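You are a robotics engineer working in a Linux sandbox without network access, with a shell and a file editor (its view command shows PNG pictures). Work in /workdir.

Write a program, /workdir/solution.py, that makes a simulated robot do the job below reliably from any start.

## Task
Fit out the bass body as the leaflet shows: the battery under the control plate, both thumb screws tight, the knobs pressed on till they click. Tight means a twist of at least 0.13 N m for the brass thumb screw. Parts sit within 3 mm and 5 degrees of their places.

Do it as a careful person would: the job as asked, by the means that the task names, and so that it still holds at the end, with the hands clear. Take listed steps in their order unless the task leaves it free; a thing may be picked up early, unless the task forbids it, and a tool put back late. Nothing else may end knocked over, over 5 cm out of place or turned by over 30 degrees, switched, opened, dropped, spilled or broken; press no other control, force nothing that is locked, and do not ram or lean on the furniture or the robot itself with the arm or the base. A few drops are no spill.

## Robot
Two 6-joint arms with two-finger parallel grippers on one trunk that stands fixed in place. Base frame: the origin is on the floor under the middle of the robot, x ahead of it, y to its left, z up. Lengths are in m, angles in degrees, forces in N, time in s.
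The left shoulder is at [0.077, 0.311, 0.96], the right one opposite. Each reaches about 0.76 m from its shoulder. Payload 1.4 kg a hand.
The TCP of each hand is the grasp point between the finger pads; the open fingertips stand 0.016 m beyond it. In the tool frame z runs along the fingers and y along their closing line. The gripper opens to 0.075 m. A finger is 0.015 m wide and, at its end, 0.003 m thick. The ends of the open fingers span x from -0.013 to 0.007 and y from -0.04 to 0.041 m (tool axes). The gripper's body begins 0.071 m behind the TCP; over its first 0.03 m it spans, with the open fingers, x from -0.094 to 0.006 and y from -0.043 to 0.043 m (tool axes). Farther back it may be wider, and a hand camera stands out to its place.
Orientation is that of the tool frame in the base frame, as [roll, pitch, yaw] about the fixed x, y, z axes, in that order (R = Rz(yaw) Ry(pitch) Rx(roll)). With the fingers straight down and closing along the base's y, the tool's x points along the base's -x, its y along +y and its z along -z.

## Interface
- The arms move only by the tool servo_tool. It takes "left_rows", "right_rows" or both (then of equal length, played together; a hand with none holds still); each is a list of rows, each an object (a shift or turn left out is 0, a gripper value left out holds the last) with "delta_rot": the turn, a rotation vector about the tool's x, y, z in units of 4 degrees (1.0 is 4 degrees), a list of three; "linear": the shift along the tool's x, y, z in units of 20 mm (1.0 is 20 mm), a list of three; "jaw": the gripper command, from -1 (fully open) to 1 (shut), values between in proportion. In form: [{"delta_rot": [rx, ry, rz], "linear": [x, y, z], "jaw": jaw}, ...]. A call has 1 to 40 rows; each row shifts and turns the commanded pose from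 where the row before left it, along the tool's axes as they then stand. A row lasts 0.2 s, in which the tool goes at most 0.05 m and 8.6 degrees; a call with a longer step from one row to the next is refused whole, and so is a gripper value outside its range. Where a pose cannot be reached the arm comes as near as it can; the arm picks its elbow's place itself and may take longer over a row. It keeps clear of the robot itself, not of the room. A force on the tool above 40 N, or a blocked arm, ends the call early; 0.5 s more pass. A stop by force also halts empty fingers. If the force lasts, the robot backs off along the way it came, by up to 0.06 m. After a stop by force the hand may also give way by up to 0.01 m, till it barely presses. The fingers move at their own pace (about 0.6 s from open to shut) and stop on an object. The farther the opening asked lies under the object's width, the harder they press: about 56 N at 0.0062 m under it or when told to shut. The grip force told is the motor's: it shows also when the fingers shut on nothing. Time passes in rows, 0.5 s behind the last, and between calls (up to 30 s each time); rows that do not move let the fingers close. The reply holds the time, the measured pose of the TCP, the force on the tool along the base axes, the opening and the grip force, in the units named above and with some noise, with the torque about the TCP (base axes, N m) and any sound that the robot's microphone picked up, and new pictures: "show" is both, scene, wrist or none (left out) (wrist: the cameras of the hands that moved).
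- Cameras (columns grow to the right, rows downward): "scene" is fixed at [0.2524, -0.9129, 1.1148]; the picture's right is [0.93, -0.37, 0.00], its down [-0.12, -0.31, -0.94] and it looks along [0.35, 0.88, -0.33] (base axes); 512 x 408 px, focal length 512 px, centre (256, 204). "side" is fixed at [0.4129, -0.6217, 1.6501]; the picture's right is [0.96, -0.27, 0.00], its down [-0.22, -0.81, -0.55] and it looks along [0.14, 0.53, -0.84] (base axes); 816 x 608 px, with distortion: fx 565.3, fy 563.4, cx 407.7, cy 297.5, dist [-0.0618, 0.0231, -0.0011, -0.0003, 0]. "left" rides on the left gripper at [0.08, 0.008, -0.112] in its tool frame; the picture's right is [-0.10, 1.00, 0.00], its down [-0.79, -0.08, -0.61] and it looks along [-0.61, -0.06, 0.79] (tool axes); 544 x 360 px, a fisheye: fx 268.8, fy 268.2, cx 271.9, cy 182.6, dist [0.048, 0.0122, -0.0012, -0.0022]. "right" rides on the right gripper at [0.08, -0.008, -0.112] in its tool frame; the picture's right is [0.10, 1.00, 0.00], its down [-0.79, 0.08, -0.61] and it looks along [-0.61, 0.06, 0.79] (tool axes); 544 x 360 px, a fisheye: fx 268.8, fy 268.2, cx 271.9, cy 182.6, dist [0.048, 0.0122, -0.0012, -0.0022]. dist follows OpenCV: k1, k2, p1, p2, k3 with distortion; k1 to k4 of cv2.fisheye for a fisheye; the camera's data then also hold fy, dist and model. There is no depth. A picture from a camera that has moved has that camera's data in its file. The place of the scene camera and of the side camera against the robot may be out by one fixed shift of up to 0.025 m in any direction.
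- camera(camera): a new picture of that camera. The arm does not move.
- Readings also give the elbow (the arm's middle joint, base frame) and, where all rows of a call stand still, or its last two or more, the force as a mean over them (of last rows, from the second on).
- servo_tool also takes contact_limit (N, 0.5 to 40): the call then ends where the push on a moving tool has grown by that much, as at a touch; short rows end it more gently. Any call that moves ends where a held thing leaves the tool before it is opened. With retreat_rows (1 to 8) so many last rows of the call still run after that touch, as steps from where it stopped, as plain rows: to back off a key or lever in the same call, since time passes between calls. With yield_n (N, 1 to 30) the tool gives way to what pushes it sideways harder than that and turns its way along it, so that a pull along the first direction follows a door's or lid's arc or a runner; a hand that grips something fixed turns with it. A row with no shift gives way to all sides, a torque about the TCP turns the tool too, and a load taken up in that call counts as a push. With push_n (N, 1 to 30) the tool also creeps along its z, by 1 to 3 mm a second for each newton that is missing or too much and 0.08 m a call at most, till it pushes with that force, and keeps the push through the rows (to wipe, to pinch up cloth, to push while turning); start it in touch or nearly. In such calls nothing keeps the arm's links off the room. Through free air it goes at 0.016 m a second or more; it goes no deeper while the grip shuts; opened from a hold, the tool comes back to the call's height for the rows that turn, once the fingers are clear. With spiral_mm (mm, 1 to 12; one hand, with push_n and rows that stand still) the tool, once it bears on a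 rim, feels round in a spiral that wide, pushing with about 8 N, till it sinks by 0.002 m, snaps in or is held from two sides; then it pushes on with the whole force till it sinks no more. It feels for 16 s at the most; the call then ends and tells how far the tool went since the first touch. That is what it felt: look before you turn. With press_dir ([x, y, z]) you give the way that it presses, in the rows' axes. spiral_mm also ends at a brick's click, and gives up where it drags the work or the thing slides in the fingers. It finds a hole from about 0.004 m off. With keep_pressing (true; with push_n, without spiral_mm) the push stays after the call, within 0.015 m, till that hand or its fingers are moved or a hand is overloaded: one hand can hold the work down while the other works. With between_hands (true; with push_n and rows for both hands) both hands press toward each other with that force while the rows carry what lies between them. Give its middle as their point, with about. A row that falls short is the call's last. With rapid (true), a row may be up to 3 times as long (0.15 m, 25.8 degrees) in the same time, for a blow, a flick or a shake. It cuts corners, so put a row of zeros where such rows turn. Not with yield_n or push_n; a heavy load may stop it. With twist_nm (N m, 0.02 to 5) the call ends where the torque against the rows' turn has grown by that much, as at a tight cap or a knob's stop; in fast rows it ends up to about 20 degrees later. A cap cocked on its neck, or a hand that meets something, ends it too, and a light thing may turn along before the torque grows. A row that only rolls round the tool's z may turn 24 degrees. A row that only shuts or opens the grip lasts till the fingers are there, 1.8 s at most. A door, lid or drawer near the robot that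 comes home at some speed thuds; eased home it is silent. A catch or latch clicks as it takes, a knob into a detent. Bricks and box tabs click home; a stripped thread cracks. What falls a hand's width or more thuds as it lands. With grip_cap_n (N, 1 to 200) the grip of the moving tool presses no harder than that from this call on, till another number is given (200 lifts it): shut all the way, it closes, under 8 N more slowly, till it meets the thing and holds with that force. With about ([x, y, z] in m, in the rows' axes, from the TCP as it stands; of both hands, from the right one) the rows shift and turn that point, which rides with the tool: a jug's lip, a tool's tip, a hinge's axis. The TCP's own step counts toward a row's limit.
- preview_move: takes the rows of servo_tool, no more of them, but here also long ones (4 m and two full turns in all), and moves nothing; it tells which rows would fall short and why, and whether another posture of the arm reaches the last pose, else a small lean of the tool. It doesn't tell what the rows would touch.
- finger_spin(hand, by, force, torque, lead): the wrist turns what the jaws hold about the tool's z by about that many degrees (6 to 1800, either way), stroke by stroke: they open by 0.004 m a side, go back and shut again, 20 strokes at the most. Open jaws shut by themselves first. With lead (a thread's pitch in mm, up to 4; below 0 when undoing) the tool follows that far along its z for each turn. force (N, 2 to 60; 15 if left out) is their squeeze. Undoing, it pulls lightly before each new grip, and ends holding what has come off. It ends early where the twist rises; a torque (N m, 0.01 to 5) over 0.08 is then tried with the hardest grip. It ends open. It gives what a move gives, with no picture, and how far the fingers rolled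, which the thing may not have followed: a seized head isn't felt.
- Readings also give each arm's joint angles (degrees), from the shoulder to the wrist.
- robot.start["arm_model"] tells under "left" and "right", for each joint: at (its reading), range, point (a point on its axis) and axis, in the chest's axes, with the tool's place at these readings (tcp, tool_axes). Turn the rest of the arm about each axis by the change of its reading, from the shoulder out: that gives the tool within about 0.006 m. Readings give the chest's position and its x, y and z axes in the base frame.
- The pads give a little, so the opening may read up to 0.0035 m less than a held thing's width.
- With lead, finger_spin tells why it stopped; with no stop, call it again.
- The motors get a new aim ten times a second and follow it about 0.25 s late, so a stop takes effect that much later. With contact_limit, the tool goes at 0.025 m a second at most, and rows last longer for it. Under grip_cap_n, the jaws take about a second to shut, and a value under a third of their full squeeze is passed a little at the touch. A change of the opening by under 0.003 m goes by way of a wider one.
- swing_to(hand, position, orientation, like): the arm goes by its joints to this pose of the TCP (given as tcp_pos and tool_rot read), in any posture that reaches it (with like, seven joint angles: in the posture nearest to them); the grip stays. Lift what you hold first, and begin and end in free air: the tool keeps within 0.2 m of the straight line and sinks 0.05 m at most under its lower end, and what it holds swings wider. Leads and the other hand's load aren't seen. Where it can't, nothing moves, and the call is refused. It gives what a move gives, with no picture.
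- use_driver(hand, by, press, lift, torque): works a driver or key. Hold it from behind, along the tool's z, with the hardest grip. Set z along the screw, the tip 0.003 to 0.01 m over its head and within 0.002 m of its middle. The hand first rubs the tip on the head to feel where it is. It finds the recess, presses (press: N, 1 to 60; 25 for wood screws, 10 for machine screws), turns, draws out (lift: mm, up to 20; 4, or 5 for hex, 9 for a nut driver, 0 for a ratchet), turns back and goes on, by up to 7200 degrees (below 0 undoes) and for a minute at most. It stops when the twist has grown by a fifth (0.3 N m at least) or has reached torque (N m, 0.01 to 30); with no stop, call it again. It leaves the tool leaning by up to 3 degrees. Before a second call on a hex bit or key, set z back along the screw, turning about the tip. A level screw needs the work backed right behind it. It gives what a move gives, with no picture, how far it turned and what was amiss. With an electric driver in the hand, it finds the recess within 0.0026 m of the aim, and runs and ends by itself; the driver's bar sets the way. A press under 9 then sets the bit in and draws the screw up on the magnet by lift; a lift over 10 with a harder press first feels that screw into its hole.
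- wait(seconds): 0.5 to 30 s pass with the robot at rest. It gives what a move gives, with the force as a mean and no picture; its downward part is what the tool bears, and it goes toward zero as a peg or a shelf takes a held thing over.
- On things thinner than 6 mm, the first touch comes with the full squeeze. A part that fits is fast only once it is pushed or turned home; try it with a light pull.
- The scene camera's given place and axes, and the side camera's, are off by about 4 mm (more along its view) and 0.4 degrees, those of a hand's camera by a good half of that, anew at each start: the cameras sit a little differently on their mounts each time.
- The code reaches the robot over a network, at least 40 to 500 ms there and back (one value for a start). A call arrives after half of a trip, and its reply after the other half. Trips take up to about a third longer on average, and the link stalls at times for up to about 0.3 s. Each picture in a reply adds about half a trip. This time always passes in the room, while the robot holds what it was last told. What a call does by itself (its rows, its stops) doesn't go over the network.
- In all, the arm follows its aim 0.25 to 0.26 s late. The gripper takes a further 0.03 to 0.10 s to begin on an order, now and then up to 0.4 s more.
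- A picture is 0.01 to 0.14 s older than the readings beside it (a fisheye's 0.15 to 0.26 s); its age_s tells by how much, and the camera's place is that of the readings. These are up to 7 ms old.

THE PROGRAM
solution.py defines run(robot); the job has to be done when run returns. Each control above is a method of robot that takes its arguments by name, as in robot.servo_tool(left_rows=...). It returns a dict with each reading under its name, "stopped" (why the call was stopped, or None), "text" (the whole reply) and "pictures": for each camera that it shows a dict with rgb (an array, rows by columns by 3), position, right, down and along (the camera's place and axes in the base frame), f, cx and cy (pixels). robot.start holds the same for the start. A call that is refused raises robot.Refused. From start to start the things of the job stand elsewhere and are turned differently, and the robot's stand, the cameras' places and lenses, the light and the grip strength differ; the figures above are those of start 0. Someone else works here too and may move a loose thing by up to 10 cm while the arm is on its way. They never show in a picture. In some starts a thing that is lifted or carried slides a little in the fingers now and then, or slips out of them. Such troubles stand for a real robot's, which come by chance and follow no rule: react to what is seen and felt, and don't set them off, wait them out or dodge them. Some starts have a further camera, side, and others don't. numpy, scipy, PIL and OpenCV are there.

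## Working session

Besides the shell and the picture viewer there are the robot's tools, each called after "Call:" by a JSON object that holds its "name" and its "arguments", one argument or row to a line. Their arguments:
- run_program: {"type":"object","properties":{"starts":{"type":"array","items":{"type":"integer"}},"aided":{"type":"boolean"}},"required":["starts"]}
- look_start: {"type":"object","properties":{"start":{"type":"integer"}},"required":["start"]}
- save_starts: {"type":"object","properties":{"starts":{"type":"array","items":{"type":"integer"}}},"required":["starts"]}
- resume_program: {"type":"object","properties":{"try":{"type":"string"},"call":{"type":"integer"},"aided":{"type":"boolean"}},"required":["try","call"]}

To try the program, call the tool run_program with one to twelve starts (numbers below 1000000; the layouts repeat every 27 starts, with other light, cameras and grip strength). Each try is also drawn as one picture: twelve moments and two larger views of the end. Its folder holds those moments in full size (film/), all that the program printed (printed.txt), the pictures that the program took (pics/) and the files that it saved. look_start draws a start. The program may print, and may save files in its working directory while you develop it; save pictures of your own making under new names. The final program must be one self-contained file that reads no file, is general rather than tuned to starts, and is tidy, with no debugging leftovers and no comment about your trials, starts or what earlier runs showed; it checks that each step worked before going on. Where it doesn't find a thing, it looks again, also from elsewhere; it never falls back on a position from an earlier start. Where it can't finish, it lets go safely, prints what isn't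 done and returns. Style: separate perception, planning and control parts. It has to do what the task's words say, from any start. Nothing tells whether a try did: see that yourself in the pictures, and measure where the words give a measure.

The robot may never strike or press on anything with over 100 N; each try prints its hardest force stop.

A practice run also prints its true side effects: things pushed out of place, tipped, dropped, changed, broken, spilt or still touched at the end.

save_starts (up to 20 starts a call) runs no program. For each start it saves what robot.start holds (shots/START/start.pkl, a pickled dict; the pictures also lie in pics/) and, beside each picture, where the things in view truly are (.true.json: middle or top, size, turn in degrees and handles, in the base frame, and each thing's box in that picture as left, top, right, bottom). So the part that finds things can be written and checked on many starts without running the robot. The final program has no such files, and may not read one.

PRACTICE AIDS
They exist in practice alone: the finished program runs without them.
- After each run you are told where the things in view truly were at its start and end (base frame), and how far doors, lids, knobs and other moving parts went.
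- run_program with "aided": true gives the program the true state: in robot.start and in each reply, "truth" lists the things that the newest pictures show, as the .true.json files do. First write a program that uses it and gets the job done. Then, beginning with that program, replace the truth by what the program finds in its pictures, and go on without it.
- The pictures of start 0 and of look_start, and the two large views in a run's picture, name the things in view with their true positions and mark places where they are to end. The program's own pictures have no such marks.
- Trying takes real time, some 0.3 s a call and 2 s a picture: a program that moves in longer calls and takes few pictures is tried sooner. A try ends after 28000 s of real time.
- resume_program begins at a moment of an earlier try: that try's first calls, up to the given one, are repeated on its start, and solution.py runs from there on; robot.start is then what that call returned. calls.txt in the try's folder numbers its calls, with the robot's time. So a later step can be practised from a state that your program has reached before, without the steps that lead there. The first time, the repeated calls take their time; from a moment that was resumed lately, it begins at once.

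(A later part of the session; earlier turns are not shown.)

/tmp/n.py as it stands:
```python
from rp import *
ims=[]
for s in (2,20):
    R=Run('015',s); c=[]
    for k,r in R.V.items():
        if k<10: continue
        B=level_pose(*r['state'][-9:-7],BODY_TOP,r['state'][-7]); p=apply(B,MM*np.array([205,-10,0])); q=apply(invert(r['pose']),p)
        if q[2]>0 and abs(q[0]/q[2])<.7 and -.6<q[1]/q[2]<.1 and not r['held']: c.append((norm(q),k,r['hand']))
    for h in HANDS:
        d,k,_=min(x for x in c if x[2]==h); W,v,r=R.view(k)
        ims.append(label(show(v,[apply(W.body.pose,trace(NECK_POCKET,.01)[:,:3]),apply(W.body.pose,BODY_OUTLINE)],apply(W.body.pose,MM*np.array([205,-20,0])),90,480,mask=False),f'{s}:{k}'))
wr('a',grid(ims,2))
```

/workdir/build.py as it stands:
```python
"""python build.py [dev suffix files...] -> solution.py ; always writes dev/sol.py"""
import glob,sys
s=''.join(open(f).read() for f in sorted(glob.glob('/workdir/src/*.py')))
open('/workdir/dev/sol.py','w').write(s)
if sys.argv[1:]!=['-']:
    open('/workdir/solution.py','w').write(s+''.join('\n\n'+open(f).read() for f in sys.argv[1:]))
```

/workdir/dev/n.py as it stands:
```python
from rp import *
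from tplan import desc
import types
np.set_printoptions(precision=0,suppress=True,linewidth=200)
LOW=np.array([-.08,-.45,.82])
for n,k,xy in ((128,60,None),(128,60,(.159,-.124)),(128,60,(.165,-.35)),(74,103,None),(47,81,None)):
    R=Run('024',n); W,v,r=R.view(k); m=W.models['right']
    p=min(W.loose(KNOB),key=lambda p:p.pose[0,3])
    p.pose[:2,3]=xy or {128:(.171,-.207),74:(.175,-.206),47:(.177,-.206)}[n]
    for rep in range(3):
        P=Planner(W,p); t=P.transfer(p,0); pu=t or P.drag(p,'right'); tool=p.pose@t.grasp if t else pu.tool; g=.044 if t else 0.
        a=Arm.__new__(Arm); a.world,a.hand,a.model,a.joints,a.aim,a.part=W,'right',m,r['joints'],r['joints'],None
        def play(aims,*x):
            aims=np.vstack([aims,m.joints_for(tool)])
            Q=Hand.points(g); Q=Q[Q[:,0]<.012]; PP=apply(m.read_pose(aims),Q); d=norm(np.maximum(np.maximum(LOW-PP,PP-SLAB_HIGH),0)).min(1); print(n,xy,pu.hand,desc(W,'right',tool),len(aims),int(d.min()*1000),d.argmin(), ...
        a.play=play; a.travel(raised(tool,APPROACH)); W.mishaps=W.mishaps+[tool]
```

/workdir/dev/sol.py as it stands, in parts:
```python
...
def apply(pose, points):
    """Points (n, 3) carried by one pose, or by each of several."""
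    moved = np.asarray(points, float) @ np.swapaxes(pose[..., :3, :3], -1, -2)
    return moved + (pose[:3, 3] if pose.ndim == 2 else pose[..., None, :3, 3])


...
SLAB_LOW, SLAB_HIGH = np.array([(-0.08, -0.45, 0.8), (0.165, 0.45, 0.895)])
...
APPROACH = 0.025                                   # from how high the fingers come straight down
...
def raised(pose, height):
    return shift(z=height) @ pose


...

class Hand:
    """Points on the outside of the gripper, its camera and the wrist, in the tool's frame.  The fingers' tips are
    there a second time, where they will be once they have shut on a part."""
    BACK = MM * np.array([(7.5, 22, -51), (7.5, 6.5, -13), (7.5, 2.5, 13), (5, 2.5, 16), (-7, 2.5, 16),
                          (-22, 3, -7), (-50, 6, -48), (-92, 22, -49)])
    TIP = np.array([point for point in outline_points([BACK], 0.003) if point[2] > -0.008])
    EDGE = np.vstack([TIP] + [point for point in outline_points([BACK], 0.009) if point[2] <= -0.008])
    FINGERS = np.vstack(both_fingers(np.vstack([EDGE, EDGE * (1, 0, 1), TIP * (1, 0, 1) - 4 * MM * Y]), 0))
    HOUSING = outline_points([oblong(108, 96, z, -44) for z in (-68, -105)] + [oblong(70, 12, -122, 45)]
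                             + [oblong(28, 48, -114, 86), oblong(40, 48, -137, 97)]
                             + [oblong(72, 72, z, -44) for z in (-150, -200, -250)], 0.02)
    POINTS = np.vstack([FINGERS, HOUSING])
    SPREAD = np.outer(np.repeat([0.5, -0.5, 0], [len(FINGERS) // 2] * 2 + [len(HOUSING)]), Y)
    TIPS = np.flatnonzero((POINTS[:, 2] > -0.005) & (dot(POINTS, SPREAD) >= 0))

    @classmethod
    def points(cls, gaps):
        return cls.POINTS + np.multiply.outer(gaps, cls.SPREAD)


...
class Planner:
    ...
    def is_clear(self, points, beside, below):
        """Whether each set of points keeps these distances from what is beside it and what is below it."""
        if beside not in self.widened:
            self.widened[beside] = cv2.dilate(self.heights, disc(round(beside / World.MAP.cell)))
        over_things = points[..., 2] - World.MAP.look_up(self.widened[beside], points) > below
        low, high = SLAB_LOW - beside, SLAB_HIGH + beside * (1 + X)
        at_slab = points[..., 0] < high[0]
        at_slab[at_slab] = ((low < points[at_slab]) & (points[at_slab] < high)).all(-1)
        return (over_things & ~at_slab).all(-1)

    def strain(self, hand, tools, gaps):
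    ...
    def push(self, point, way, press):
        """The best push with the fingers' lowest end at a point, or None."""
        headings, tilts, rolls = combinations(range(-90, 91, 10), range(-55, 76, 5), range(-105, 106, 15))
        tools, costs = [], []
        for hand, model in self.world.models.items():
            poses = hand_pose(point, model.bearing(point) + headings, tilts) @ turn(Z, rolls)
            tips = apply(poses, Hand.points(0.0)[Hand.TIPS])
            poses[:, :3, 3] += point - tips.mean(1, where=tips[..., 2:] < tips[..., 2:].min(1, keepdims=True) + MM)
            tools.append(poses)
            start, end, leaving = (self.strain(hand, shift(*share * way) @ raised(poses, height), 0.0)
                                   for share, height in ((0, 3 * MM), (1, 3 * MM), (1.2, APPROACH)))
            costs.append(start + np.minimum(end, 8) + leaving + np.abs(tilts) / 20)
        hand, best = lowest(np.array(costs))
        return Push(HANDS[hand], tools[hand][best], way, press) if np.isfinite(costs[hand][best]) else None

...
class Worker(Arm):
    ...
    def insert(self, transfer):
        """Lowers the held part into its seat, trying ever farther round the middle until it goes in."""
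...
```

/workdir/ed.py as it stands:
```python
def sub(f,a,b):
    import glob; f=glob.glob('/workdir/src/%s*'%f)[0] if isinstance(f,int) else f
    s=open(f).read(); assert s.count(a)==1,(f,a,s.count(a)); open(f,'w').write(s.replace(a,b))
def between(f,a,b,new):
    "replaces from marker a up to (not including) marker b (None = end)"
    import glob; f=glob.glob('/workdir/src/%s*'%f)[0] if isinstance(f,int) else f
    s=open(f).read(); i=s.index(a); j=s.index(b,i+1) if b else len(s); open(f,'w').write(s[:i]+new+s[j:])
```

```bash
cd /workdir; cat > /tmp/e5.py <<'EOF'
import sys; sys.path.insert(0,'/workdir')
from ed import *
sub(50,"""        low, high = SLAB_LOW - beside, SLAB_HIGH + beside * (1 + X)
        at_slab = points[..., 0] < high[0]
        at_slab[at_slab] = ((low < points[at_slab]) & (points[at_slab] < high)).all(-1)
        return (over_things & ~at_slab).all(-1)
""","""        return over_things.all(-1) & ~meets_slab(points, beside)
""")
sub(50,"class Hand:",'''def meets_slab(points, distance):
    """Whether each set of points comes within a distance of the slab, or within twice that of its front."""
    low, high = SLAB_LOW - distance, SLAB_HIGH + distance * (1 + X)
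    near = points[..., 0] < high[0]
    near[near] = ((low < points[near]) & (points[near] < high)).all(-1)
    return near.any(-1)


class Hand:''')
sub(50,"""            costs.append(start + np.minimum(end, 8) + leaving + np.abs(tilts) / 20)
""","""            able = np.isfinite(start)
            start[able] += 20 * meets_slab(apply(raised(poses[able], APPROACH), Hand.points(0.0)), 0.015)
            costs.append(start + np.minimum(end, 8) + leaving + np.abs(tilts) / 20)
""")
sub(50,"range(-55, 76, 5)","range(-65, 76, 5)")
EOF
python /tmp/e5.py && python build.py - && awk 'length>120' dev/sol.py; cd dev;  export OMP_NUM_THREADS=1 OPENBLAS_NUM_THREADS=1; sed -i 's/(128,60,None),/(128,60,(.169,-.207)),/; s/,(74,103,None),(47,81,None)/,(128,60,(.15,-.25))/' n.py; python n.py
```

```text
128 (0.169, -0.207) right r0.14 t50 j6:-77 m36 54 22 53 [23. 22.]
128 (0.169, -0.207) right r0.15 t-50 j6:85 m32 49 23 48 [23. 23.]
128 (0.169, -0.207) right r0.14 t-39 j6:5 m44 18 18 16 [18. 29.]
128 (0.159, -0.124) right r0.21 t-54 j6:95 m22 49 17 47 [18. 20.]
128 (0.159, -0.124) right r0.20 t54 j6:-60 m41 54 13 53 [13. 13.]
128 (0.159, -0.124) right r0.20 t-45 j6:53 m36 24 8 22 [ 9. 16.]
128 (0.165, -0.35) right r0.11 t-50 j6:-88 m29 50 20 49 [20. 20.]
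128 (0.165, -0.35) right r0.11 t-50 j6:75 m35 37 19 36 [20. 20.]
128 (0.165, -0.35) right r0.11 t-45 j6:-38 m43 29 12 28 [12. 12.]
128 (0.15, -0.25) right r0.10 t-55 j6:90 m27 52 11 51 [12. 12.]
128 (0.15, -0.25) right r0.10 t-54 j6:-75 m33 53 11 52 [12. 12.]
128 (0.15, -0.25) right r0.10 t-54 j6:74 m32 47 8 46 [9. 9.]
```

```bash
cd /workdir; cat > /tmp/e5.py <<'EOF'
import sys; sys.path.insert(0,'/workdir')
from ed import *
sub(50,"""            able = np.isfinite(start)
            start[able] += 20 * meets_slab(apply(raised(poses[able], APPROACH), Hand.points(0.0)), 0.015)
            costs.append(start + np.minimum(end, 8) + leaving + np.abs(tilts) / 20)
""","""            near_slab = meets_slab(apply(poses, Hand.HOUSING), 0.015)
            costs.append(start + np.minimum(end, 8) + leaving + np.abs(tilts) / 20 + 10 * near_slab)
""")
EOF
python /tmp/e5.py && python build.py - && awk 'length>120' dev/sol.py; cd dev;  export OMP_NUM_THREADS=1 OPENBLAS_NUM_THREADS=1; python n.py
```

```text
128 (0.169, -0.207) right r0.14 t-59 j6:-70 m26 52 33 50 [34. 36.]
128 (0.169, -0.207) right r0.15 t-59 j6:94 m23 48 34 46 [34. 38.]
128 (0.169, -0.207) right r0.15 t59 j6:-87 m23 56 30 54 [30. 32.]
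128 (0.159, -0.124) right r0.21 t-65 j6:101 m16 48 28 46 [29. 34.]
128 (0.159, -0.124) right r0.21 t-65 j6:101 m16 48 28 46 [29. 34.]
128 (0.159, -0.124) right r0.20 t54 j6:-60 m41 54 13 53 [13. 13.]
128 (0.165, -0.35) right r0.11 t-59 j6:-89 m25 50 32 48 [33. 35.]
128 (0.165, -0.35) right r0.11 t-59 j6:65 m26 35 29 33 [29. 33.]
128 (0.165, -0.35) right r0.11 t59 j6:-103 m14 53 30 51 [31. 32.]
128 (0.15, -0.25) right r0.10 t-55 j6:90 m27 52 11 51 [12. 12.]
128 (0.15, -0.25) right r0.10 t-54 j6:-75 m33 53 11 52 [12. 12.]
128 (0.15, -0.25) right r0.10 t-54 j6:74 m32 47 8 46 [9. 9.]
```

```bash
cd /workdir; (cd dev; python mock.py '[8]' 0.004 0.004 | tail -c 500); python build.py dev/rec.py dev/trace.py; grep -n "^LIMIT\|LIMIT=" solution.py; cp -r src src_025; df -h /workdir | tail -1
```

```text
0.47 0.01 0.74] long pickup: no grasp brings it to its seat | pinch@ [0.47 0.01 0.74] long pickup: no grasp brings it to its seat | pinch@ [0.47 0.01 0.74] long pickup: no grasp brings it to its seat | long pickup: force | pinch@ [0.47 0.01 0.74] long pickup: no grasp brings it to its seat | battery: force | pinch@ [ 0.47 -0.19  0.73] thumb screw: force | thumb screw: force | thumb screw: force | thumb screw: force | knob: force | NOT DONE: 1 x saddle, 1 x long pickup | 1150 calls 7172 rows 82s
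2224:LIMIT=5800
/dev/vda        252G  9.3G   72G  12% /
```

Call:
{"name": "run_program", "arguments": {
  "starts": [281,282,289,293,294,295,296,277,278,283,290,271]
}}

```text
start 281: the program ran to its end; ended at 1734 s after 971 calls; force stops 0; side effects: none; picture: runs/025_start281/film.png
truly, at the start (base frame, m): sunburst bass body middle [0.553, -0.005, 0.749], turned 0.0 degrees; long black pickup middle [0.478, 0.235, 0.737], turned -60.0 degrees; short cream pickup middle [0.325, 0.302, 0.732], turned 115.0 degrees; short cream pickup middle [0.705, 0.221, 0.732], turned 26.0 degrees; brass saddle middle [0.571, 0.411, 0.727], turned -12.0 degrees; brass saddle middle [0.325, 0.217, 0.727], turned 107.0 degrees; brass saddle middle [0.435, 0.452, 0.728], turned 161.0 degrees; brass saddle middle [0.725, 0.31, 0.727], turned 34.0 degrees; rosewood thumb rest middle [0.598, -0.437, 0.728], turned 163.0 degrees; blue block battery middle [0.296, -0.253, 0.728], turned -69.0 degrees; control plate middle [0.704, -0.27, 0.734], turned 70.0 degrees; brass thumb screw middle [0.495, -0.339, 0.735], turned 73.0 degrees; brass thumb screw middle [0.45, -0.224, 0.735], turned -34.0 degrees; black control knob middle [0.374, -0.349, 0.734], turned 67.0 degrees; black control knob middle [0.537, -0.411, 0.729], turned -166.0 degrees; black control knob middle [0.518, -0.455, 0.729], turned -156.0 degrees
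truly, at the end (base frame, m): sunburst bass body middle [0.553, -0.004, 0.749], turned 0.0 degrees; long black pickup middle [0.435, 0.0, 0.762], turned 180.0 degrees; short cream pickup middle [0.527, 0.021, 0.762], turned -180.0 degrees; short cream pickup middle [0.559, -0.021, 0.762], turned 1.0 degrees; brass saddle middle [0.369, -0.009, 0.772], turned 180.0 degrees; brass saddle middle [0.369, 0.029, 0.772], turned 0.0 degrees; brass saddle middle [0.369, 0.009, 0.772], turned 0.0 degrees; brass saddle middle [0.369, -0.028, 0.772], turned 180.0 degrees; rosewood thumb rest middle [0.496, 0.085, 0.77], turned 180.0 degrees; blue block battery middle [0.411, -0.083, 0.736], turned 0.0 degrees; control plate middle [0.412, -0.083, 0.765], turned 180.0 degrees; brass thumb screw middle [0.338, -0.083, 0.766], turned 3.0 degrees; brass thumb screw middle [0.486, -0.084, 0.766], turned -11.0 degrees; black control knob middle [0.374, -0.083, 0.776], turned 67.0 degrees; black control knob middle [0.45, -0.083, 0.776], turned -77.0 degrees; black control knob middle [0.412, -0.083, 0.776], turned 165.0 degrees
All parts are fitted.
971 calls, cpu 59 s, wall 2284 s

start 282: the program ran to its end; ended at 1906 s after 985 calls; force stops 0; side effects: none; picture: runs/025_start282/film.png
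truly, at the start (base frame, m): sunburst bass body middle [0.51, 0.036, 0.749], turned -2.0 degrees; long black pickup middle [0.292, 0.448, 0.732], turned -100.0 degrees; short cream pickup middle [0.45, 0.358, 0.737], turned -59.0 degrees; short cream pickup middle [0.282, 0.366, 0.732], turned -66.0 degrees; brass saddle middle [0.425, 0.279, 0.732], turned 47.0 degrees; brass saddle middle [0.676, 0.239, 0.727], turned 92.0 degrees; brass saddle middle [0.26, 0.303, 0.727], turned -61.0 degrees; brass saddle middle [0.385, 0.292, 0.732], turned -116.0 degrees; rosewood thumb rest middle [0.555, -0.376, 0.728], turned -3.0 degrees; blue block battery middle [0.633, -0.185, 0.728], turned -94.0 degrees; control plate middle [0.563, -0.247, 0.742], turned -90.0 degrees; brass thumb screw middle [0.429, -0.247, 0.735], turned 118.0 degrees; brass thumb screw middle [0.629, -0.316, 0.73], turned 152.0 degrees; black control knob middle [0.372, -0.384, 0.729], turned -103.0 degrees; black control knob middle [0.251, -0.174, 0.729], turned -9.0 degrees; black control knob middle [0.458, -0.324, 0.734], turned 168.0 degrees
truly, at the end (base frame, m): sunburst bass body middle [0.509, 0.036, 0.749], turned -2.0 degrees; long black pickup middle [0.391, 0.045, 0.762], turned 178.0 degrees; short cream pickup middle [0.515, 0.02, 0.762], turned -2.0 degrees; short cream pickup middle [0.484, 0.063, 0.762], turned -2.0 degrees; brass saddle middle [0.326, 0.038, 0.772], turned -2.0 degrees; brass saddle middle [0.324, 0.019, 0.772], turned -3.0 degrees; brass saddle middle [0.327, 0.076, 0.772], turned 178.0 degrees; brass saddle middle [0.326, 0.057, 0.772], turned 178.0 degrees; rosewood thumb rest middle [0.456, 0.127, 0.77], turned -2.0 degrees; blue block battery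 middle [0.364, -0.039, 0.736], turned -2.0 degrees; control plate middle [0.365, -0.039, 0.765], turned 178.0 degrees; brass thumb screw middle [0.291, -0.035, 0.766], turned 171.0 degrees; brass thumb screw middle [0.439, -0.041, 0.766], turned -131.0 degrees; black control knob middle [0.365, -0.039, 0.776], turned -103.0 degrees; black control knob middle [0.327, -0.037, 0.776], turned -80.0 degrees; black control knob middle [0.403, -0.04, 0.776], turned 75.0 degrees
saddle: it isn't where it was seen
saddle: the fingers didn't get down beside it
All parts are fitted.
985 calls, cpu 67 s, wall 2413 s

start 289: the program ran to its end; ended at 1806 s after 975 calls; force stops 0; side effects: none; picture: runs/025_start289/film.png
truly, at the start (base frame, m): sunburst bass body middle [0.502, -0.114, 0.749], turned -1.0 degrees; long black pickup middle [0.536, 0.21, 0.737], turned 177.0 degrees; short cream pickup middle [0.456, 0.129, 0.737], turned -20.0 degrees; short cream pickup middle [0.5, 0.319, 0.732], turned 4.0 degrees; brass saddle middle [0.706, 0.103, 0.727], turned -89.0 degrees; brass saddle middle [0.259, 0.177, 0.727], turned 116.0 degrees; brass saddle middle [0.277, 0.317, 0.727], turned 164.0 degrees; brass saddle middle [0.387, 0.159, 0.732], turned -16.0 degrees; rosewood thumb rest middle [0.243, -0.357, 0.728], turned 58.0 degrees; blue block battery middle [0.661, -0.428, 0.728], turned -13.0 degrees; control plate middle [0.563, -0.397, 0.742], turned -90.0 degrees; brass thumb screw middle [0.43, -0.442, 0.735], turned -17.0 degrees; brass thumb screw middle [0.364, -0.452, 0.735], turned 145.0 degrees; black control knob middle [0.5, -0.473, 0.734], turned 0.0 degrees; black control knob middle [0.458, -0.371, 0.734],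 turned 47.0 degrees; black control knob middle [0.361, -0.539, 0.729], turned 138.0 degrees
truly, at the end (base frame, m): sunburst bass body middle [0.502, -0.114, 0.749], turned -2.0 degrees; long black pickup middle [0.383, -0.107, 0.762], turned -1.0 degrees; short cream pickup middle [0.476, -0.088, 0.762], turned -1.0 degrees; short cream pickup middle [0.508, -0.132, 0.762], turned -2.0 degrees; brass saddle middle [0.317, -0.134, 0.772], turned 178.0 degrees; brass saddle middle [0.318, -0.096, 0.772], turned 179.0 degrees; brass saddle middle [0.318, -0.077, 0.772], turned -1.0 degrees; brass saddle middle [0.318, -0.114, 0.772], turned -2.0 degrees; rosewood thumb rest middle [0.448, -0.023, 0.77], turned 178.0 degrees; blue block battery middle [0.358, -0.191, 0.736], turned -2.0 degrees; control plate middle [0.358, -0.19, 0.765], turned 179.0 degrees; brass thumb screw middle [0.432, -0.192, 0.766], turned -82.0 degrees; brass thumb screw middle [0.284, -0.188, 0.766], turned 117.0 degrees; black control knob middle [0.396, -0.191, 0.776], turned -80.0 degrees; black control knob middle [0.358, -0.19, 0.776], turned 50.0 degrees; black control knob middle [0.32, -0.189, 0.776], turned 139.0 degrees
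All parts are fitted.
975 calls, cpu 68 s, wall 2296 s

start 293: the program ran to its end; ended at 1921 s after 970 calls; force stops 0; side effects: none; picture: runs/025_start293/film.png
truly, at the start (base frame, m): sunburst bass body middle [0.557, -0.068, 0.749], turned -1.0 degrees; long black pickup middle [0.532, 0.21, 0.737], turned -154.0 degrees; short cream pickup middle [0.713, 0.181, 0.732], turned -91.0 degrees; short cream pickup middle [0.727, 0.284, 0.732], turned 108.0 degrees; brass saddle middle [0.35, 0.136, 0.727], turned 81.0 degrees; brass saddle middle [0.467, 0.221, 0.732], turned -70.0 degrees; brass saddle middle [0.307, 0.299, 0.727], turned 166.0 degrees; brass saddle middle [0.419, 0.131, 0.727], turned 167.0 degrees; rosewood thumb rest middle [0.538, -0.472, 0.728], turned -40.0 degrees; blue block battery middle [0.503, -0.312, 0.733], turned -174.0 degrees; control plate middle [0.613, -0.347, 0.742], turned -90.0 degrees; brass thumb screw middle [0.691, -0.298, 0.73], turned 124.0 degrees; brass thumb screw middle [0.489, -0.409, 0.735], turned 175.0 degrees; black control knob middle [0.297, -0.375, 0.729], turned 88.0 degrees; black control knob middle [0.441, -0.483, 0.729], turned 148.0 degrees; black control knob middle [0.379, -0.514, 0.729], turned -123.0 degrees
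truly, at the end (base frame, m): sunburst bass body middle [0.558, -0.068, 0.749], turned -1.0 degrees; long black pickup middle [0.439, -0.06, 0.762], turned 179.0 degrees; short cream pickup middle [0.532, -0.042, 0.762], turned 179.0 degrees; short cream pickup middle [0.564, -0.085, 0.762], turned -1.0 degrees; brass saddle middle [0.374, -0.05, 0.772], turned -2.0 degrees; brass saddle middle [0.373, -0.088, 0.772], turned 178.0 degrees; brass saddle middle [0.374, -0.031, 0.772], turned -1.0 degrees; brass saddle middle [0.374, -0.069, 0.772], turned -1.0 degrees; rosewood thumb rest middle [0.503, 0.023, 0.77], turned -1.0 degrees; blue block battery middle [0.414, -0.144, 0.736], turned -2.0 degrees; control plate middle [0.415, -0.144, 0.765], turned -1.0 degrees; brass thumb screw middle [0.489, -0.146, 0.766], turned 44.0 degrees; brass thumb screw middle [0.341, -0.143, 0.766], turned -104.0 degrees; black control knob middle [0.377, -0.144, 0.776], turned -113.0 degrees; black control knob middle [0.453, -0.145, 0.776], turned -81.0 degrees; black control knob middle [0.415, -0.144, 0.776], turned 15.0 degrees
battery: it is no longer where it was
battery: it isn't where it was seen
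All parts are fitted.
970 calls, cpu 69 s, wall 2453 s

start 294: the program ran to its end; ended at 1843 s after 1063 calls; force stops 0; side effects: none; picture: runs/025_start294/film.png
truly, at the start (base frame, m): sunburst bass body middle [0.517, 0.049, 0.749], turned 0.0 degrees; long black pickup middle [0.446, 0.351, 0.737], turned 100.0 degrees; short cream pickup middle [0.339, 0.463, 0.732], turned -111.0 degrees; short cream pickup middle [0.272, 0.353, 0.732], turned 148.0 degrees; brass saddle middle [0.279, 0.271, 0.727], turned -108.0 degrees; brass saddle middle [0.342, 0.352, 0.732], turned 134.0 degrees; brass saddle middle [0.649, 0.34, 0.727], turned -70.0 degrees; brass saddle middle [0.611, 0.261, 0.727], turned -40.0 degrees; rosewood thumb rest middle [0.628, -0.174, 0.728], turned -102.0 degrees; blue block battery middle [0.244, -0.309, 0.728], turned -48.0 degrees; control plate middle [0.557, -0.245, 0.742], turned -90.0 degrees; brass thumb screw middle [0.244, -0.227, 0.73], turned -71.0 degrees; brass thumb screw middle [0.536, -0.401, 0.73], turned -1.0 degrees; black control knob middle [0.638, -0.278, 0.729], turned 176.0 degrees; black control knob middle [0.39, -0.193, 0.734], turned -134.0 degrees; black control knob middle [0.46, -0.208, 0.734], turned 136.0 degrees
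truly, at the end (base frame, m): sunburst bass body middle [0.517, 0.049, 0.749], turned 0.0 degrees; long black pickup middle [0.398, 0.053, 0.762], turned 0.0 degrees; short cream pickup middle [0.524, 0.032, 0.762], turned -180.0 degrees; short cream pickup middle [0.49, 0.074, 0.762], turned 0.0 degrees; brass saddle middle [0.332, 0.081, 0.772], turned -180.0 degrees; brass saddle middle [0.333, 0.062, 0.772], turned 0.0 degrees; brass saddle middle [0.333, 0.024, 0.772], turned 0.0 degrees; brass saddle middle [0.332, 0.043, 0.772], turned -180.0 degrees; rosewood thumb rest middle [0.461, 0.138, 0.77], turned 0.0 degrees; blue block battery middle [0.375, -0.032, 0.736], turned 0.0 degrees; control plate middle [0.376, -0.032, 0.765], turned -180.0 degrees; brass thumb screw middle [0.302, -0.032, 0.766], turned -143.0 degrees; brass thumb screw middle [0.45, -0.031, 0.766], turned -33.0 degrees; black control knob middle [0.414, -0.032, 0.776], turned -94.0 degrees; black control knob middle [0.338, -0.032, 0.776], turned -133.0 degrees; black control knob middle [0.376, -0.032, 0.776], turned -142.0 degrees
saddle: it doesn't go into its seat
All parts are fitted.
1063 calls, cpu 64 s, wall 2458 s

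start 295: the program ran to its end; ended at 1621 s after 944 calls; force stops 0; side effects: none; picture: runs/025_start295/film.png
truly, at the start (base frame, m): sunburst bass body middle [0.55, 0.012, 0.749], turned 0.0 degrees; long black pickup middle [0.441, 0.248, 0.737], turned -115.0 degrees; short cream pickup middle [0.531, 0.277, 0.737], turned 163.0 degrees; short cream pickup middle [0.396, 0.396, 0.732], turned 20.0 degrees; brass saddle middle [0.476, 0.414, 0.727], turned 168.0 degrees; brass saddle middle [0.296, 0.227, 0.727], turned -163.0 degrees; brass saddle middle [0.522, 0.342, 0.732], turned 93.0 degrees; brass saddle middle [0.596, 0.408, 0.727], turned 115.0 degrees; rosewood thumb rest middle [0.405, -0.46, 0.728], turned -30.0 degrees; blue block battery middle [0.533, -0.252, 0.733], turned -90.0 degrees; control plate middle [0.613, -0.297, 0.742], turned -90.0 degrees; brass thumb screw middle [0.323, -0.187, 0.73], turned 41.0 degrees; brass thumb screw middle [0.298, -0.287, 0.73], turned 32.0 degrees; black control knob middle [0.378, -0.293, 0.734], turned -79.0 degrees; black control knob middle [0.433, -0.348, 0.734], turned -138.0 degrees; black control knob middle [0.473, -0.426, 0.729], turned 160.0 degrees
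truly, at the end (base frame, m): sunburst bass body middle [0.55, 0.012, 0.749], turned 0.0 degrees; long black pickup middle [0.431, 0.017, 0.762], turned 179.0 degrees; short cream pickup middle [0.556, -0.004, 0.762], turned 179.0 degrees; short cream pickup middle [0.524, 0.037, 0.762], turned -1.0 degrees; brass saddle middle [0.366, 0.028, 0.772], turned -1.0 degrees; brass saddle middle [0.365, 0.046, 0.772], turned 180.0 degrees; brass saddle middle [0.365, 0.009, 0.772], turned -1.0 degrees; brass saddle middle [0.366, -0.011, 0.772], turned 0.0 degrees; rosewood thumb rest middle [0.494, 0.102, 0.77], turned 0.0 degrees; blue block battery middle [0.407, -0.066, 0.736], turned 0.0 degrees; control plate middle [0.407, -0.066, 0.765], turned 0.0 degrees; brass thumb screw middle [0.482, -0.067, 0.766], turned 100.0 degrees; brass thumb screw middle [0.334, -0.065, 0.766], turned -45.0 degrees; black control knob middle [0.369, -0.066, 0.776], turned -81.0 degrees; black control knob middle [0.407, -0.066, 0.776], turned 165.0 degrees; black control knob middle [0.445, -0.066, 0.776], turned 158.0 degrees
saddle: it is no longer where it was
saddle: it isn't where it was seen
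All parts are fitted.
944 calls, cpu 66 s, wall 2123 s

start 296: the program ran to its end; ended at 2132 s after 1171 calls; force stops 0; side effects: none; picture: runs/025_start296/film.png
truly, at the start (base frame, m): sunburst bass body middle [0.56, -0.064, 0.749], turned 2.0 degrees; long black pickup middle [0.714, 0.166, 0.732], turned 63.0 degrees; short cream pickup middle [0.304, 0.207, 0.732], turned 94.0 degrees; short cream pickup middle [0.552, 0.239, 0.737], turned 111.0 degrees; brass saddle middle [0.71, 0.235, 0.727], turned 124.0 degrees; brass saddle middle [0.597, 0.376, 0.727], turned -31.0 degrees; brass saddle middle [0.538, 0.383, 0.727], turned -142.0 degrees; brass saddle middle [0.588, 0.178, 0.732], turned 161.0 degrees; rosewood thumb rest middle [0.715, -0.285, 0.728], turned 159.0 degrees; blue block battery middle [0.415, -0.467, 0.728], turned 4.0 degrees; control plate middle [0.613, -0.347, 0.742], turned -90.0 degrees; brass thumb screw middle [0.302, -0.319, 0.73], turned 24.0 degrees; brass thumb screw middle [0.513, -0.277, 0.735], turned -10.0 degrees; black control knob middle [0.304, -0.428, 0.729], turned 85.0 degrees; black control knob middle [0.447, -0.275, 0.734], turned -153.0 degrees; black control knob middle [0.539, -0.509, 0.729], turned 61.0 degrees
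truly, at the end (base frame, m): sunburst bass body middle [0.56, -0.064, 0.749], turned 2.0 degrees; long black pickup middle [0.442, -0.064, 0.762], turned 2.0 degrees; short cream pickup middle [0.533, -0.041, 0.762], turned 2.0 degrees; short cream pickup middle [0.568, -0.08, 0.762], turned -178.0 degrees; brass saddle middle [0.375, -0.038, 0.772], turned 1.0 degrees; brass saddle middle [0.377, -0.095, 0.772], turned 1.0 degrees; brass saddle middle [0.375, -0.057, 0.772], turned -178.0 degrees; brass saddle middle [0.376, -0.076, 0.772], turned -178.0 degrees; rosewood thumb rest middle [0.501, 0.023, 0.77], turned -178.0 degrees; blue block battery middle [0.421, -0.148, 0.736], turned 2.0 degrees; control plate middle [0.421, -0.149, 0.765], turned 2.0 degrees; brass thumb screw middle [0.348, -0.151, 0.766], turned -47.0 degrees; brass thumb screw middle [0.496, -0.146, 0.766], turned -80.0 degrees; black control knob middle [0.383, -0.151, 0.776], turned 175.0 degrees; black control knob middle [0.421, -0.149, 0.776], turned -142.0 degrees; black control knob middle [0.459, -0.148, 0.776], turned -77.0 degrees
saddle: the fingers didn't get down beside it
saddle: it doesn't go into its seat
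long pickup: it doesn't sit in its seat
All parts are fitted.
1171 calls, cpu 71 s, wall 2807 s

start 277: the program ran to its end; ended at 2186 s after 1200 calls; force stops 0; side effects: none; picture: runs/025_start277/film.png
truly, at the start (base frame, m): sunburst bass body middle [0.603, -0.055, 0.749], turned 0.0 degrees; long black pickup middle [0.745, 0.182, 0.732], turned -173.0 degrees; short cream pickup middle [0.525, 0.226, 0.737], turned -78.0 degrees; short cream pickup middle [0.475, 0.286, 0.737], turned -112.0 degrees; brass saddle middle [0.37, 0.167, 0.727], turned -62.0 degrees; brass saddle middle [0.501, 0.395, 0.728], turned -49.0 degrees; brass saddle middle [0.362, 0.24, 0.727], turned -120.0 degrees; brass saddle middle [0.403, 0.347, 0.727], turned 160.0 degrees; rosewood thumb rest middle [0.538, -0.503, 0.728], turned -18.0 degrees; blue block battery middle [0.519, -0.294, 0.733], turned 160.0 degrees; control plate middle [0.663, -0.347, 0.742], turned -90.0 degrees; brass thumb screw middle [0.345, -0.313, 0.73], turned 49.0 degrees; brass thumb screw middle [0.398, -0.421, 0.735], turned 97.0 degrees; black control knob middle [0.742, -0.335, 0.729], turned 102.0 degrees; black control knob middle [0.591, -0.366, 0.734], turned 155.0 degrees; black control knob middle [0.448, -0.299, 0.734], turned 116.0 degrees
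truly, at the end (base frame, m): sunburst bass body middle [0.603, -0.055, 0.749], turned 0.0 degrees; long black pickup middle [0.484, -0.05, 0.762], turned 180.0 degrees; short cream pickup middle [0.609, -0.072, 0.762], turned 180.0 degrees; short cream pickup middle [0.577, -0.03, 0.762], turned 180.0 degrees; brass saddle middle [0.419, -0.04, 0.772], turned 0.0 degrees; brass saddle middle [0.418, -0.078, 0.772], turned 0.0 degrees; brass saddle middle [0.419, -0.021, 0.772], turned 180.0 degrees; brass saddle middle [0.418, -0.059, 0.772], turned 0.0 degrees; rosewood thumb rest middle [0.546, 0.034, 0.77], turned 0.0 degrees; blue block battery middle [0.461, -0.133, 0.736], turned 0.0 degrees; control plate middle [0.461, -0.133, 0.765], turned 0.0 degrees; brass thumb screw middle [0.387, -0.134, 0.766], turned 116.0 degrees; brass thumb screw middle [0.535, -0.134, 0.766], turned -177.0 degrees; black control knob middle [0.499, -0.133, 0.776], turned 112.0 degrees; black control knob middle [0.461, -0.133, 0.776], turned 152.0 degrees; black control knob middle [0.423, -0.133, 0.776], turned 117.0 degrees
saddle: it isn't where it was seen
thumb screw: it doesn't sit in its seat
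All parts are fitted.
1200 calls, cpu 69 s, wall 2982 s

start 278: the program ran to its end; ended at 2012 s after 1049 calls; force stops 0; side effects: none; picture: runs/025_start278/film.png
truly, at the start (base frame, m): sunburst bass body middle [0.603, -0.005, 0.749], turned 0.0 degrees; long black pickup middle [0.777, 0.228, 0.732], turned 175.0 degrees; short cream pickup middle [0.567, 0.274, 0.737], turned 147.0 degrees; short cream pickup middle [0.366, 0.2, 0.732], turned 89.0 degrees; brass saddle middle [0.496, 0.236, 0.732], turned 110.0 degrees; brass saddle middle [0.339, 0.312, 0.727], turned -166.0 degrees; brass saddle middle [0.37, 0.25, 0.727], turned -83.0 degrees; brass saddle middle [0.457, 0.277, 0.732], turned -84.0 degrees; rosewood thumb rest middle [0.338, -0.304, 0.728], turned 112.0 degrees; blue block battery middle [0.516, -0.451, 0.728], turned 24.0 degrees; control plate middle [0.648, -0.303, 0.742], turned -91.0 degrees; brass thumb screw middle [0.47, -0.189, 0.73], turned 0.0 degrees; brass thumb screw middle [0.447, -0.346, 0.735], turned -47.0 degrees; black control knob middle [0.397, -0.257, 0.734], turned -157.0 degrees; black control knob middle [0.529, -0.333, 0.734], turned 82.0 degrees; black control knob middle [0.736, -0.335, 0.729], turned 41.0 degrees
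truly, at the end (base frame, m): sunburst bass body middle [0.603, -0.004, 0.749], turned 0.0 degrees; long black pickup middle [0.485, 0.0, 0.762], turned 180.0 degrees; short cream pickup middle [0.61, -0.021, 0.762], turned -179.0 degrees; short cream pickup middle [0.578, 0.021, 0.762], turned -180.0 degrees; brass saddle middle [0.42, -0.029, 0.772], turned -1.0 degrees; brass saddle middle [0.419, 0.028, 0.772], turned 0.0 degrees; brass saddle middle [0.419, 0.009, 0.772], turned 180.0 degrees; brass saddle middle [0.419, -0.01, 0.772], turned 180.0 degrees; rosewood thumb rest middle [0.547, 0.084, 0.77], turned -180.0 degrees; blue block battery middle [0.462, -0.084, 0.736], turned 0.0 degrees; control plate middle [0.462, -0.084, 0.765], turned -1.0 degrees; brass thumb screw middle [0.536, -0.084, 0.766], turned 167.0 degrees; brass thumb screw middle [0.388, -0.084, 0.766], turned -116.0 degrees; black control knob middle [0.424, -0.084, 0.776], turned -157.0 degrees; black control knob middle [0.462, -0.084, 0.776], turned 84.0 degrees; black control knob middle [0.5, -0.085, 0.776], turned 53.0 degrees
All parts are fitted.
1049 calls, cpu 101 s, wall 2581 s

start 283: the program ran to its end; ended at 1832 s after 1024 calls; force stops 0; side effects: none; picture: runs/025_start283/film.png
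truly, at the start (base frame, m): sunburst bass body middle [0.562, 0.109, 0.749], turned 1.0 degrees; long black pickup middle [0.603, 0.379, 0.737], turned 0.0 degrees; short cream pickup middle [0.3, 0.324, 0.732], turned 13.0 degrees; short cream pickup middle [0.681, 0.408, 0.732], turned -14.0 degrees; brass saddle middle [0.287, 0.485, 0.727], turned 91.0 degrees; brass saddle middle [0.511, 0.483, 0.727], turned -32.0 degrees; brass saddle middle [0.471, 0.511, 0.727], turned -174.0 degrees; brass saddle middle [0.523, 0.522, 0.727], turned 13.0 degrees; rosewood thumb rest middle [0.69, -0.27, 0.728], turned -117.0 degrees; blue block battery middle [0.408, -0.173, 0.733], turned 50.0 degrees; control plate middle [0.613, -0.197, 0.742], turned -90.0 degrees; brass thumb screw middle [0.509, -0.332, 0.73], turned -23.0 degrees; brass thumb screw middle [0.494, -0.25, 0.735], turned -36.0 degrees; black control knob middle [0.337, -0.363, 0.729], turned -41.0 degrees; black control knob middle [0.458, -0.354, 0.729], turned -19.0 degrees; black control knob middle [0.481, -0.146, 0.734], turned 153.0 degrees
truly, at the end (base frame, m): sunburst bass body middle [0.561, 0.109, 0.749], turned 1.0 degrees; long black pickup middle [0.443, 0.11, 0.762], turned -179.0 degrees; short cream pickup middle [0.535, 0.133, 0.762], turned 1.0 degrees; short cream pickup middle [0.569, 0.092, 0.762], turned 1.0 degrees; brass saddle middle [0.377, 0.138, 0.772], turned 1.0 degrees; brass saddle middle [0.378, 0.1, 0.772], turned -179.0 degrees; brass saddle middle [0.377, 0.119, 0.772], turned 2.0 degrees; brass saddle middle [0.378, 0.081, 0.772], turned 1.0 degrees; rosewood thumb rest middle [0.503, 0.197, 0.77], turned 1.0 degrees; blue block battery middle [0.422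, 0.027, 0.736], turned 2.0 degrees; control plate middle [0.422, 0.026, 0.765], turned -179.0 degrees; brass thumb screw middle [0.496, 0.028, 0.766], turned -124.0 degrees; brass thumb screw middle [0.348, 0.025, 0.766], turned -163.0 degrees; black control knob middle [0.384, 0.026, 0.776], turned -91.0 degrees; black control knob middle [0.422, 0.026, 0.776], turned -45.0 degrees; black control knob middle [0.46, 0.027, 0.776], turned -116.0 degrees
cream pickup: it is no longer where it was
cream pickup: it isn't where it was seen
All parts are fitted.
1024 calls, cpu 62 s, wall 2365 s

start 290: the program ran to its end; ended at 1842 s after 1066 calls; force stops 0; side effects: none; picture: runs/025_start290/film.png
truly, at the start (base frame, m): sunburst bass body middle [0.456, 0.088, 0.749], turned -2.0 degrees; long black pickup middle [0.41, 0.412, 0.737], turned 5.0 degrees; short cream pickup middle [0.304, 0.359, 0.737], turned -60.0 degrees; short cream pickup middle [0.664, 0.34, 0.732], turned -47.0 degrees; brass saddle middle [0.46, 0.362, 0.732], turned -123.0 degrees; brass saddle middle [0.206, 0.377, 0.727], turned 7.0 degrees; brass saddle middle [0.505, 0.449, 0.732], turned -91.0 degrees; brass saddle middle [0.269, 0.496, 0.727], turned -135.0 degrees; rosewood thumb rest middle [0.6, -0.108, 0.728], turned 4.0 degrees; blue block battery middle [0.496, -0.35, 0.728], turned -179.0 degrees; control plate middle [0.578, -0.244, 0.735], turned 85.0 degrees; brass thumb screw middle [0.409, -0.15, 0.735], turned 149.0 degrees; brass thumb screw middle [0.283, -0.344, 0.73], turned 38.0 degrees; black control knob middle [0.423, -0.363, 0.729], turned -41.0 degrees; black control knob middle [0.185, -0.208, 0.729], turned 151.0 degrees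; black control knob middle [0.356, -0.134, 0.734], turned 127.0 degrees
truly, at the end (base frame, m): sunburst bass body middle [0.456, 0.088, 0.749], turned -2.0 degrees; long black pickup middle [0.338, 0.096, 0.762], turned 178.0 degrees; short cream pickup middle [0.431, 0.114, 0.762], turned 178.0 degrees; short cream pickup middle [0.462, 0.072, 0.762], turned -1.0 degrees; brass saddle middle [0.272, 0.089, 0.772], turned 178.0 degrees; brass saddle middle [0.274, 0.127, 0.772], turned -2.0 degrees; brass saddle middle [0.272, 0.07, 0.772], turned 179.0 degrees; brass saddle middle [0.273, 0.108, 0.772], turned -2.0 degrees; rosewood thumb rest middle [0.403, 0.179, 0.77], turned -2.0 degrees; blue block battery middle [0.312, 0.013, 0.736], turned -3.0 degrees; control plate middle [0.313, 0.014, 0.765], turned -2.0 degrees; brass thumb screw middle [0.387, 0.011, 0.766], turned 125.0 degrees; brass thumb screw middle [0.239, 0.016, 0.766], turned 0.0 degrees; black control knob middle [0.351, 0.013, 0.776], turned -40.0 degrees; black control knob middle [0.275, 0.015, 0.776], turned 95.0 degrees; black control knob middle [0.313, 0.014, 0.776], turned 62.0 degrees
saddle: the fingers didn't get hold of it
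saddle: the fingers didn't get hold of it
All parts are fitted.
1066 calls, cpu 67 s, wall 2557 s

start 271: the program ran to its end; ended at 1878 s after 1013 calls; force stops 0; side effects: none; picture: runs/025_start271/film.png
truly, at the start (base frame, m): sunburst bass body middle [0.509, -0.059, 0.749], turned -1.0 degrees; long black pickup middle [0.402, 0.4, 0.732], turned -133.0 degrees; short cream pickup middle [0.705, 0.238, 0.732], turned 58.0 degrees; short cream pickup middle [0.63, 0.209, 0.732], turned -169.0 degrees; brass saddle middle [0.488, 0.258, 0.732], turned 39.0 degrees; brass saddle middle [0.502, 0.213, 0.732], turned 11.0 degrees; brass saddle middle [0.507, 0.133, 0.727], turned -18.0 degrees; brass saddle middle [0.254, 0.302, 0.727], turned 85.0 degrees; rosewood thumb rest middle [0.46, -0.299, 0.733], turned -59.0 degrees; blue block battery middle [0.315, -0.515, 0.728], turned 37.0 degrees; control plate middle [0.641, -0.354, 0.735], turned -107.0 degrees; brass thumb screw middle [0.3, -0.323, 0.735], turned 114.0 degrees; brass thumb screw middle [0.343, -0.48, 0.73], turned -50.0 degrees; black control knob middle [0.382, -0.504, 0.729], turned 25.0 degrees; black control knob middle [0.447, -0.391, 0.734], turned -128.0 degrees; black control knob middle [0.344, -0.333, 0.734], turned 127.0 degrees
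truly, at the end (base frame, m): sunburst bass body middle [0.509, -0.059, 0.749], turned -1.0 degrees; long black pickup middle [0.391, -0.054, 0.762], turned 179.0 degrees; short cream pickup middle [0.514, -0.077, 0.762], turned -1.0 degrees; short cream pickup middle [0.483, -0.034, 0.762], turned 179.0 degrees; brass saddle middle [0.325, -0.044, 0.772], turned -1.0 degrees; brass saddle middle [0.325, -0.062, 0.772], turned -1.0 degrees; brass saddle middle [0.325, -0.081, 0.772], turned -1.0 degrees; brass saddle middle [0.325, -0.024, 0.772], turned 179.0 degrees; rosewood thumb rest middle [0.453, 0.03, 0.77], turned -1.0 degrees; blue block battery middle [0.365, -0.137, 0.736], turned -1.0 degrees; control plate middle [0.367, -0.137, 0.765], turned 0.0 degrees; brass thumb screw middle [0.293, -0.136, 0.766], turned 17.0 degrees; brass thumb screw middle [0.441, -0.138, 0.766], turned 56.0 degrees; black control knob middle [0.367, -0.137, 0.776], turned 24.0 degrees; black control knob middle [0.405, -0.138, 0.776], turned -132.0 degrees; black control knob middle [0.329, -0.137, 0.776], turned 126.0 degrees
All parts are fitted.
1013 calls, cpu 98 s, wall 2557 s
```

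```bash
cd /workdir; ls runs/025_start281; for s in 281 282 289 293 294 295 296 277 278 283 290 271; do echo "$s snaps $(grep -c snap runs/025_start$s/trace.txt) other: $(grep '!' runs/025_start$s/trace.txt | grep -v -E "snap|\{\}$|joints allow" | cut -c1-120 | head -3)"; grep -E "stroke|thumb screw: fitted" runs/025_start$s/trace.txt | awk '/fitted/{print "   n" n, "first:" f, "last:" l; n=0; next} {sub(/.*stroke/,""); if(!n)f=$0; l=$0; n++}'; done
```

```text
calls.txt
film
film.png
log.pk
pics
printed.txt
solution.py
trace.txt
views.pk
281 snaps 3 other: 
   n12 first: 31 z-5.1 gap33.5 6 7 6 13 6 9 2 6 6 last: 31 z3.3 gap18.6 10 14 17 24 44 47
   n12 first: 31 z-2.5 gap34.3 2 9 4 9 5 5 3 -1 5 last: 31 z3.0 gap18.4 9 9 13 22 35 31
282 snaps 3 other: 
   n12 first: 31 z-5.3 gap33.5 10 5 1 -1 5 3 4 6 7 last: 31 z1.7 gap18.7 9 12 21 28 24
   n12 first: 31 z-0.7 gap33.2 -4 6 4 5 8 2 8 0 5 last: 31 z2.6 gap18.1 6 13 7 20 33 36
289 snaps 3 other: 
   n12 first: 31 z-4.0 gap34.3 4 5 -7 5 7 -3 6 8 3 last: 31 z1.0 gap18.5 8 8 10 20 39 34
   n12 first: 31 z-0.9 gap34.3 2 7 7 5 0 5 5 4 9 last: 31 z3.0 gap18.5 6 11 11 25 33 48
293 snaps 3 other: 
   n12 first: 31 z-4.9 gap33.4 2 8 4 3 4 8 8 5 3 last: 31 z2.0 gap18.6 7 13 11 14 31 25 41
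   n12 first: 31 z-2.6 gap34.5 5 8 5 6 1 4 8 1 3 last: 31 z0.8 gap18.5 9 9 11 18 42 36 38
294 snaps 3 other: 734    ! servo_tool {'right hand out of reach, approached as far as the arm can': "row 1 (row 1: the arm can't take that
962    ! servo_tool {'right hand out of reach, approached as far as the arm can': "row 1 (row 1: the arm can't take that
   n12 first: 31 z-5.3 gap34.3 9 4 -3 7 5 7 1 9 6 last: 31 z2.1 gap18.8 6 8 11 20 34 36 34
   n12 first: 31 z-6.3 gap34.6 7 -4 3 -2 1 10 8 -1 11 last: 31 z1.2 gap18.6 7 13 12 26 49 52
295 snaps 3 other: 
   n12 first: 31 z-4.1 gap33.4 6 7 1 6 5 6 3 3 7 last: 31 z3.2 gap18.5 6 7 15 21 34 38
   n12 first: 31 z-6.8 gap34.6 4 7 5 3 7 3 7 4 -2 last: 31 z3.0 gap18.1 3 6 17 27 39 50
296 snaps 3 other: 
   n12 first: 31 z-4.7 gap34.8 5 -2 6 10 11 5 2 4 4 last: 31 z2.4 gap18.2 2 7 6 18 28 43 32
   n12 first: 31 z-6.9 gap34.8 7 2 7 4 6 2 2 3 6 last: 31 z2.3 gap18.4 7 5 13 18 46 49 30
277 snaps 3 other: 
   n12 first: 31 z-0.4 gap33.4 2 6 3 4 4 7 6 9 2 last: 31 z2.1 gap18.9 8 8 8 21 39 46
   n12 first: 31 z-2.3 gap34.3 6 5 5 5 3 3 8 3 8 last: 31 z3.1 gap18.7 5 6 15 25 35 40
278 snaps 3 other: 273    ! servo_tool {'stopped': 'stopped in row 5 (left hand): the arm was blocked (hand on something outside); the comm
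   n16 first: 23 z-1.8 gap34.1 4 4 8 5 3 6 7 last: 23 z3.4 gap18.5 13 17 46 44 44
   n12 first: 31 z-3.6 gap34.7 8 8 2 8 8 8 11 8 8 last: 31 z2.4 gap18.6 5 9 11 20 48 34 49
283 snaps 3 other: 
   n12 first: 31 z-4.8 gap33.9 7 -1 6 0 5 7 9 6 6 last: 31 z1.4 gap18.6 5 7 13 21 31 47 35
   n18 first: 21 z-1.0 gap34.7 6 8 10 7 6 4 last: 21 z2.0 gap18.5 14 14 16 50 49 49
290 snaps 3 other: 
   n12 first: 31 z-5.8 gap34.0 5 4 7 5 2 1 3 6 9 last: 31 z1.3 gap18.7 8 11 13 30 43 22
   n18 first: 21 z-0.3 gap34.4 5 11 -5 8 4 8 last: 21 z1.9 gap18.5 42 42
271 snaps 3 other: 
   n12 first: 31 z-5.6 gap34.4 5 1 8 5 1 3 9 1 9 last: 31 z1.6 gap18.5 3 10 24 21 28
   n12 first: 31 z0.4 gap34.2 8 2 6 4 7 5 1 9 8 last: 31 z2.1 gap18.5 3 0 10 20 22 44 42
```

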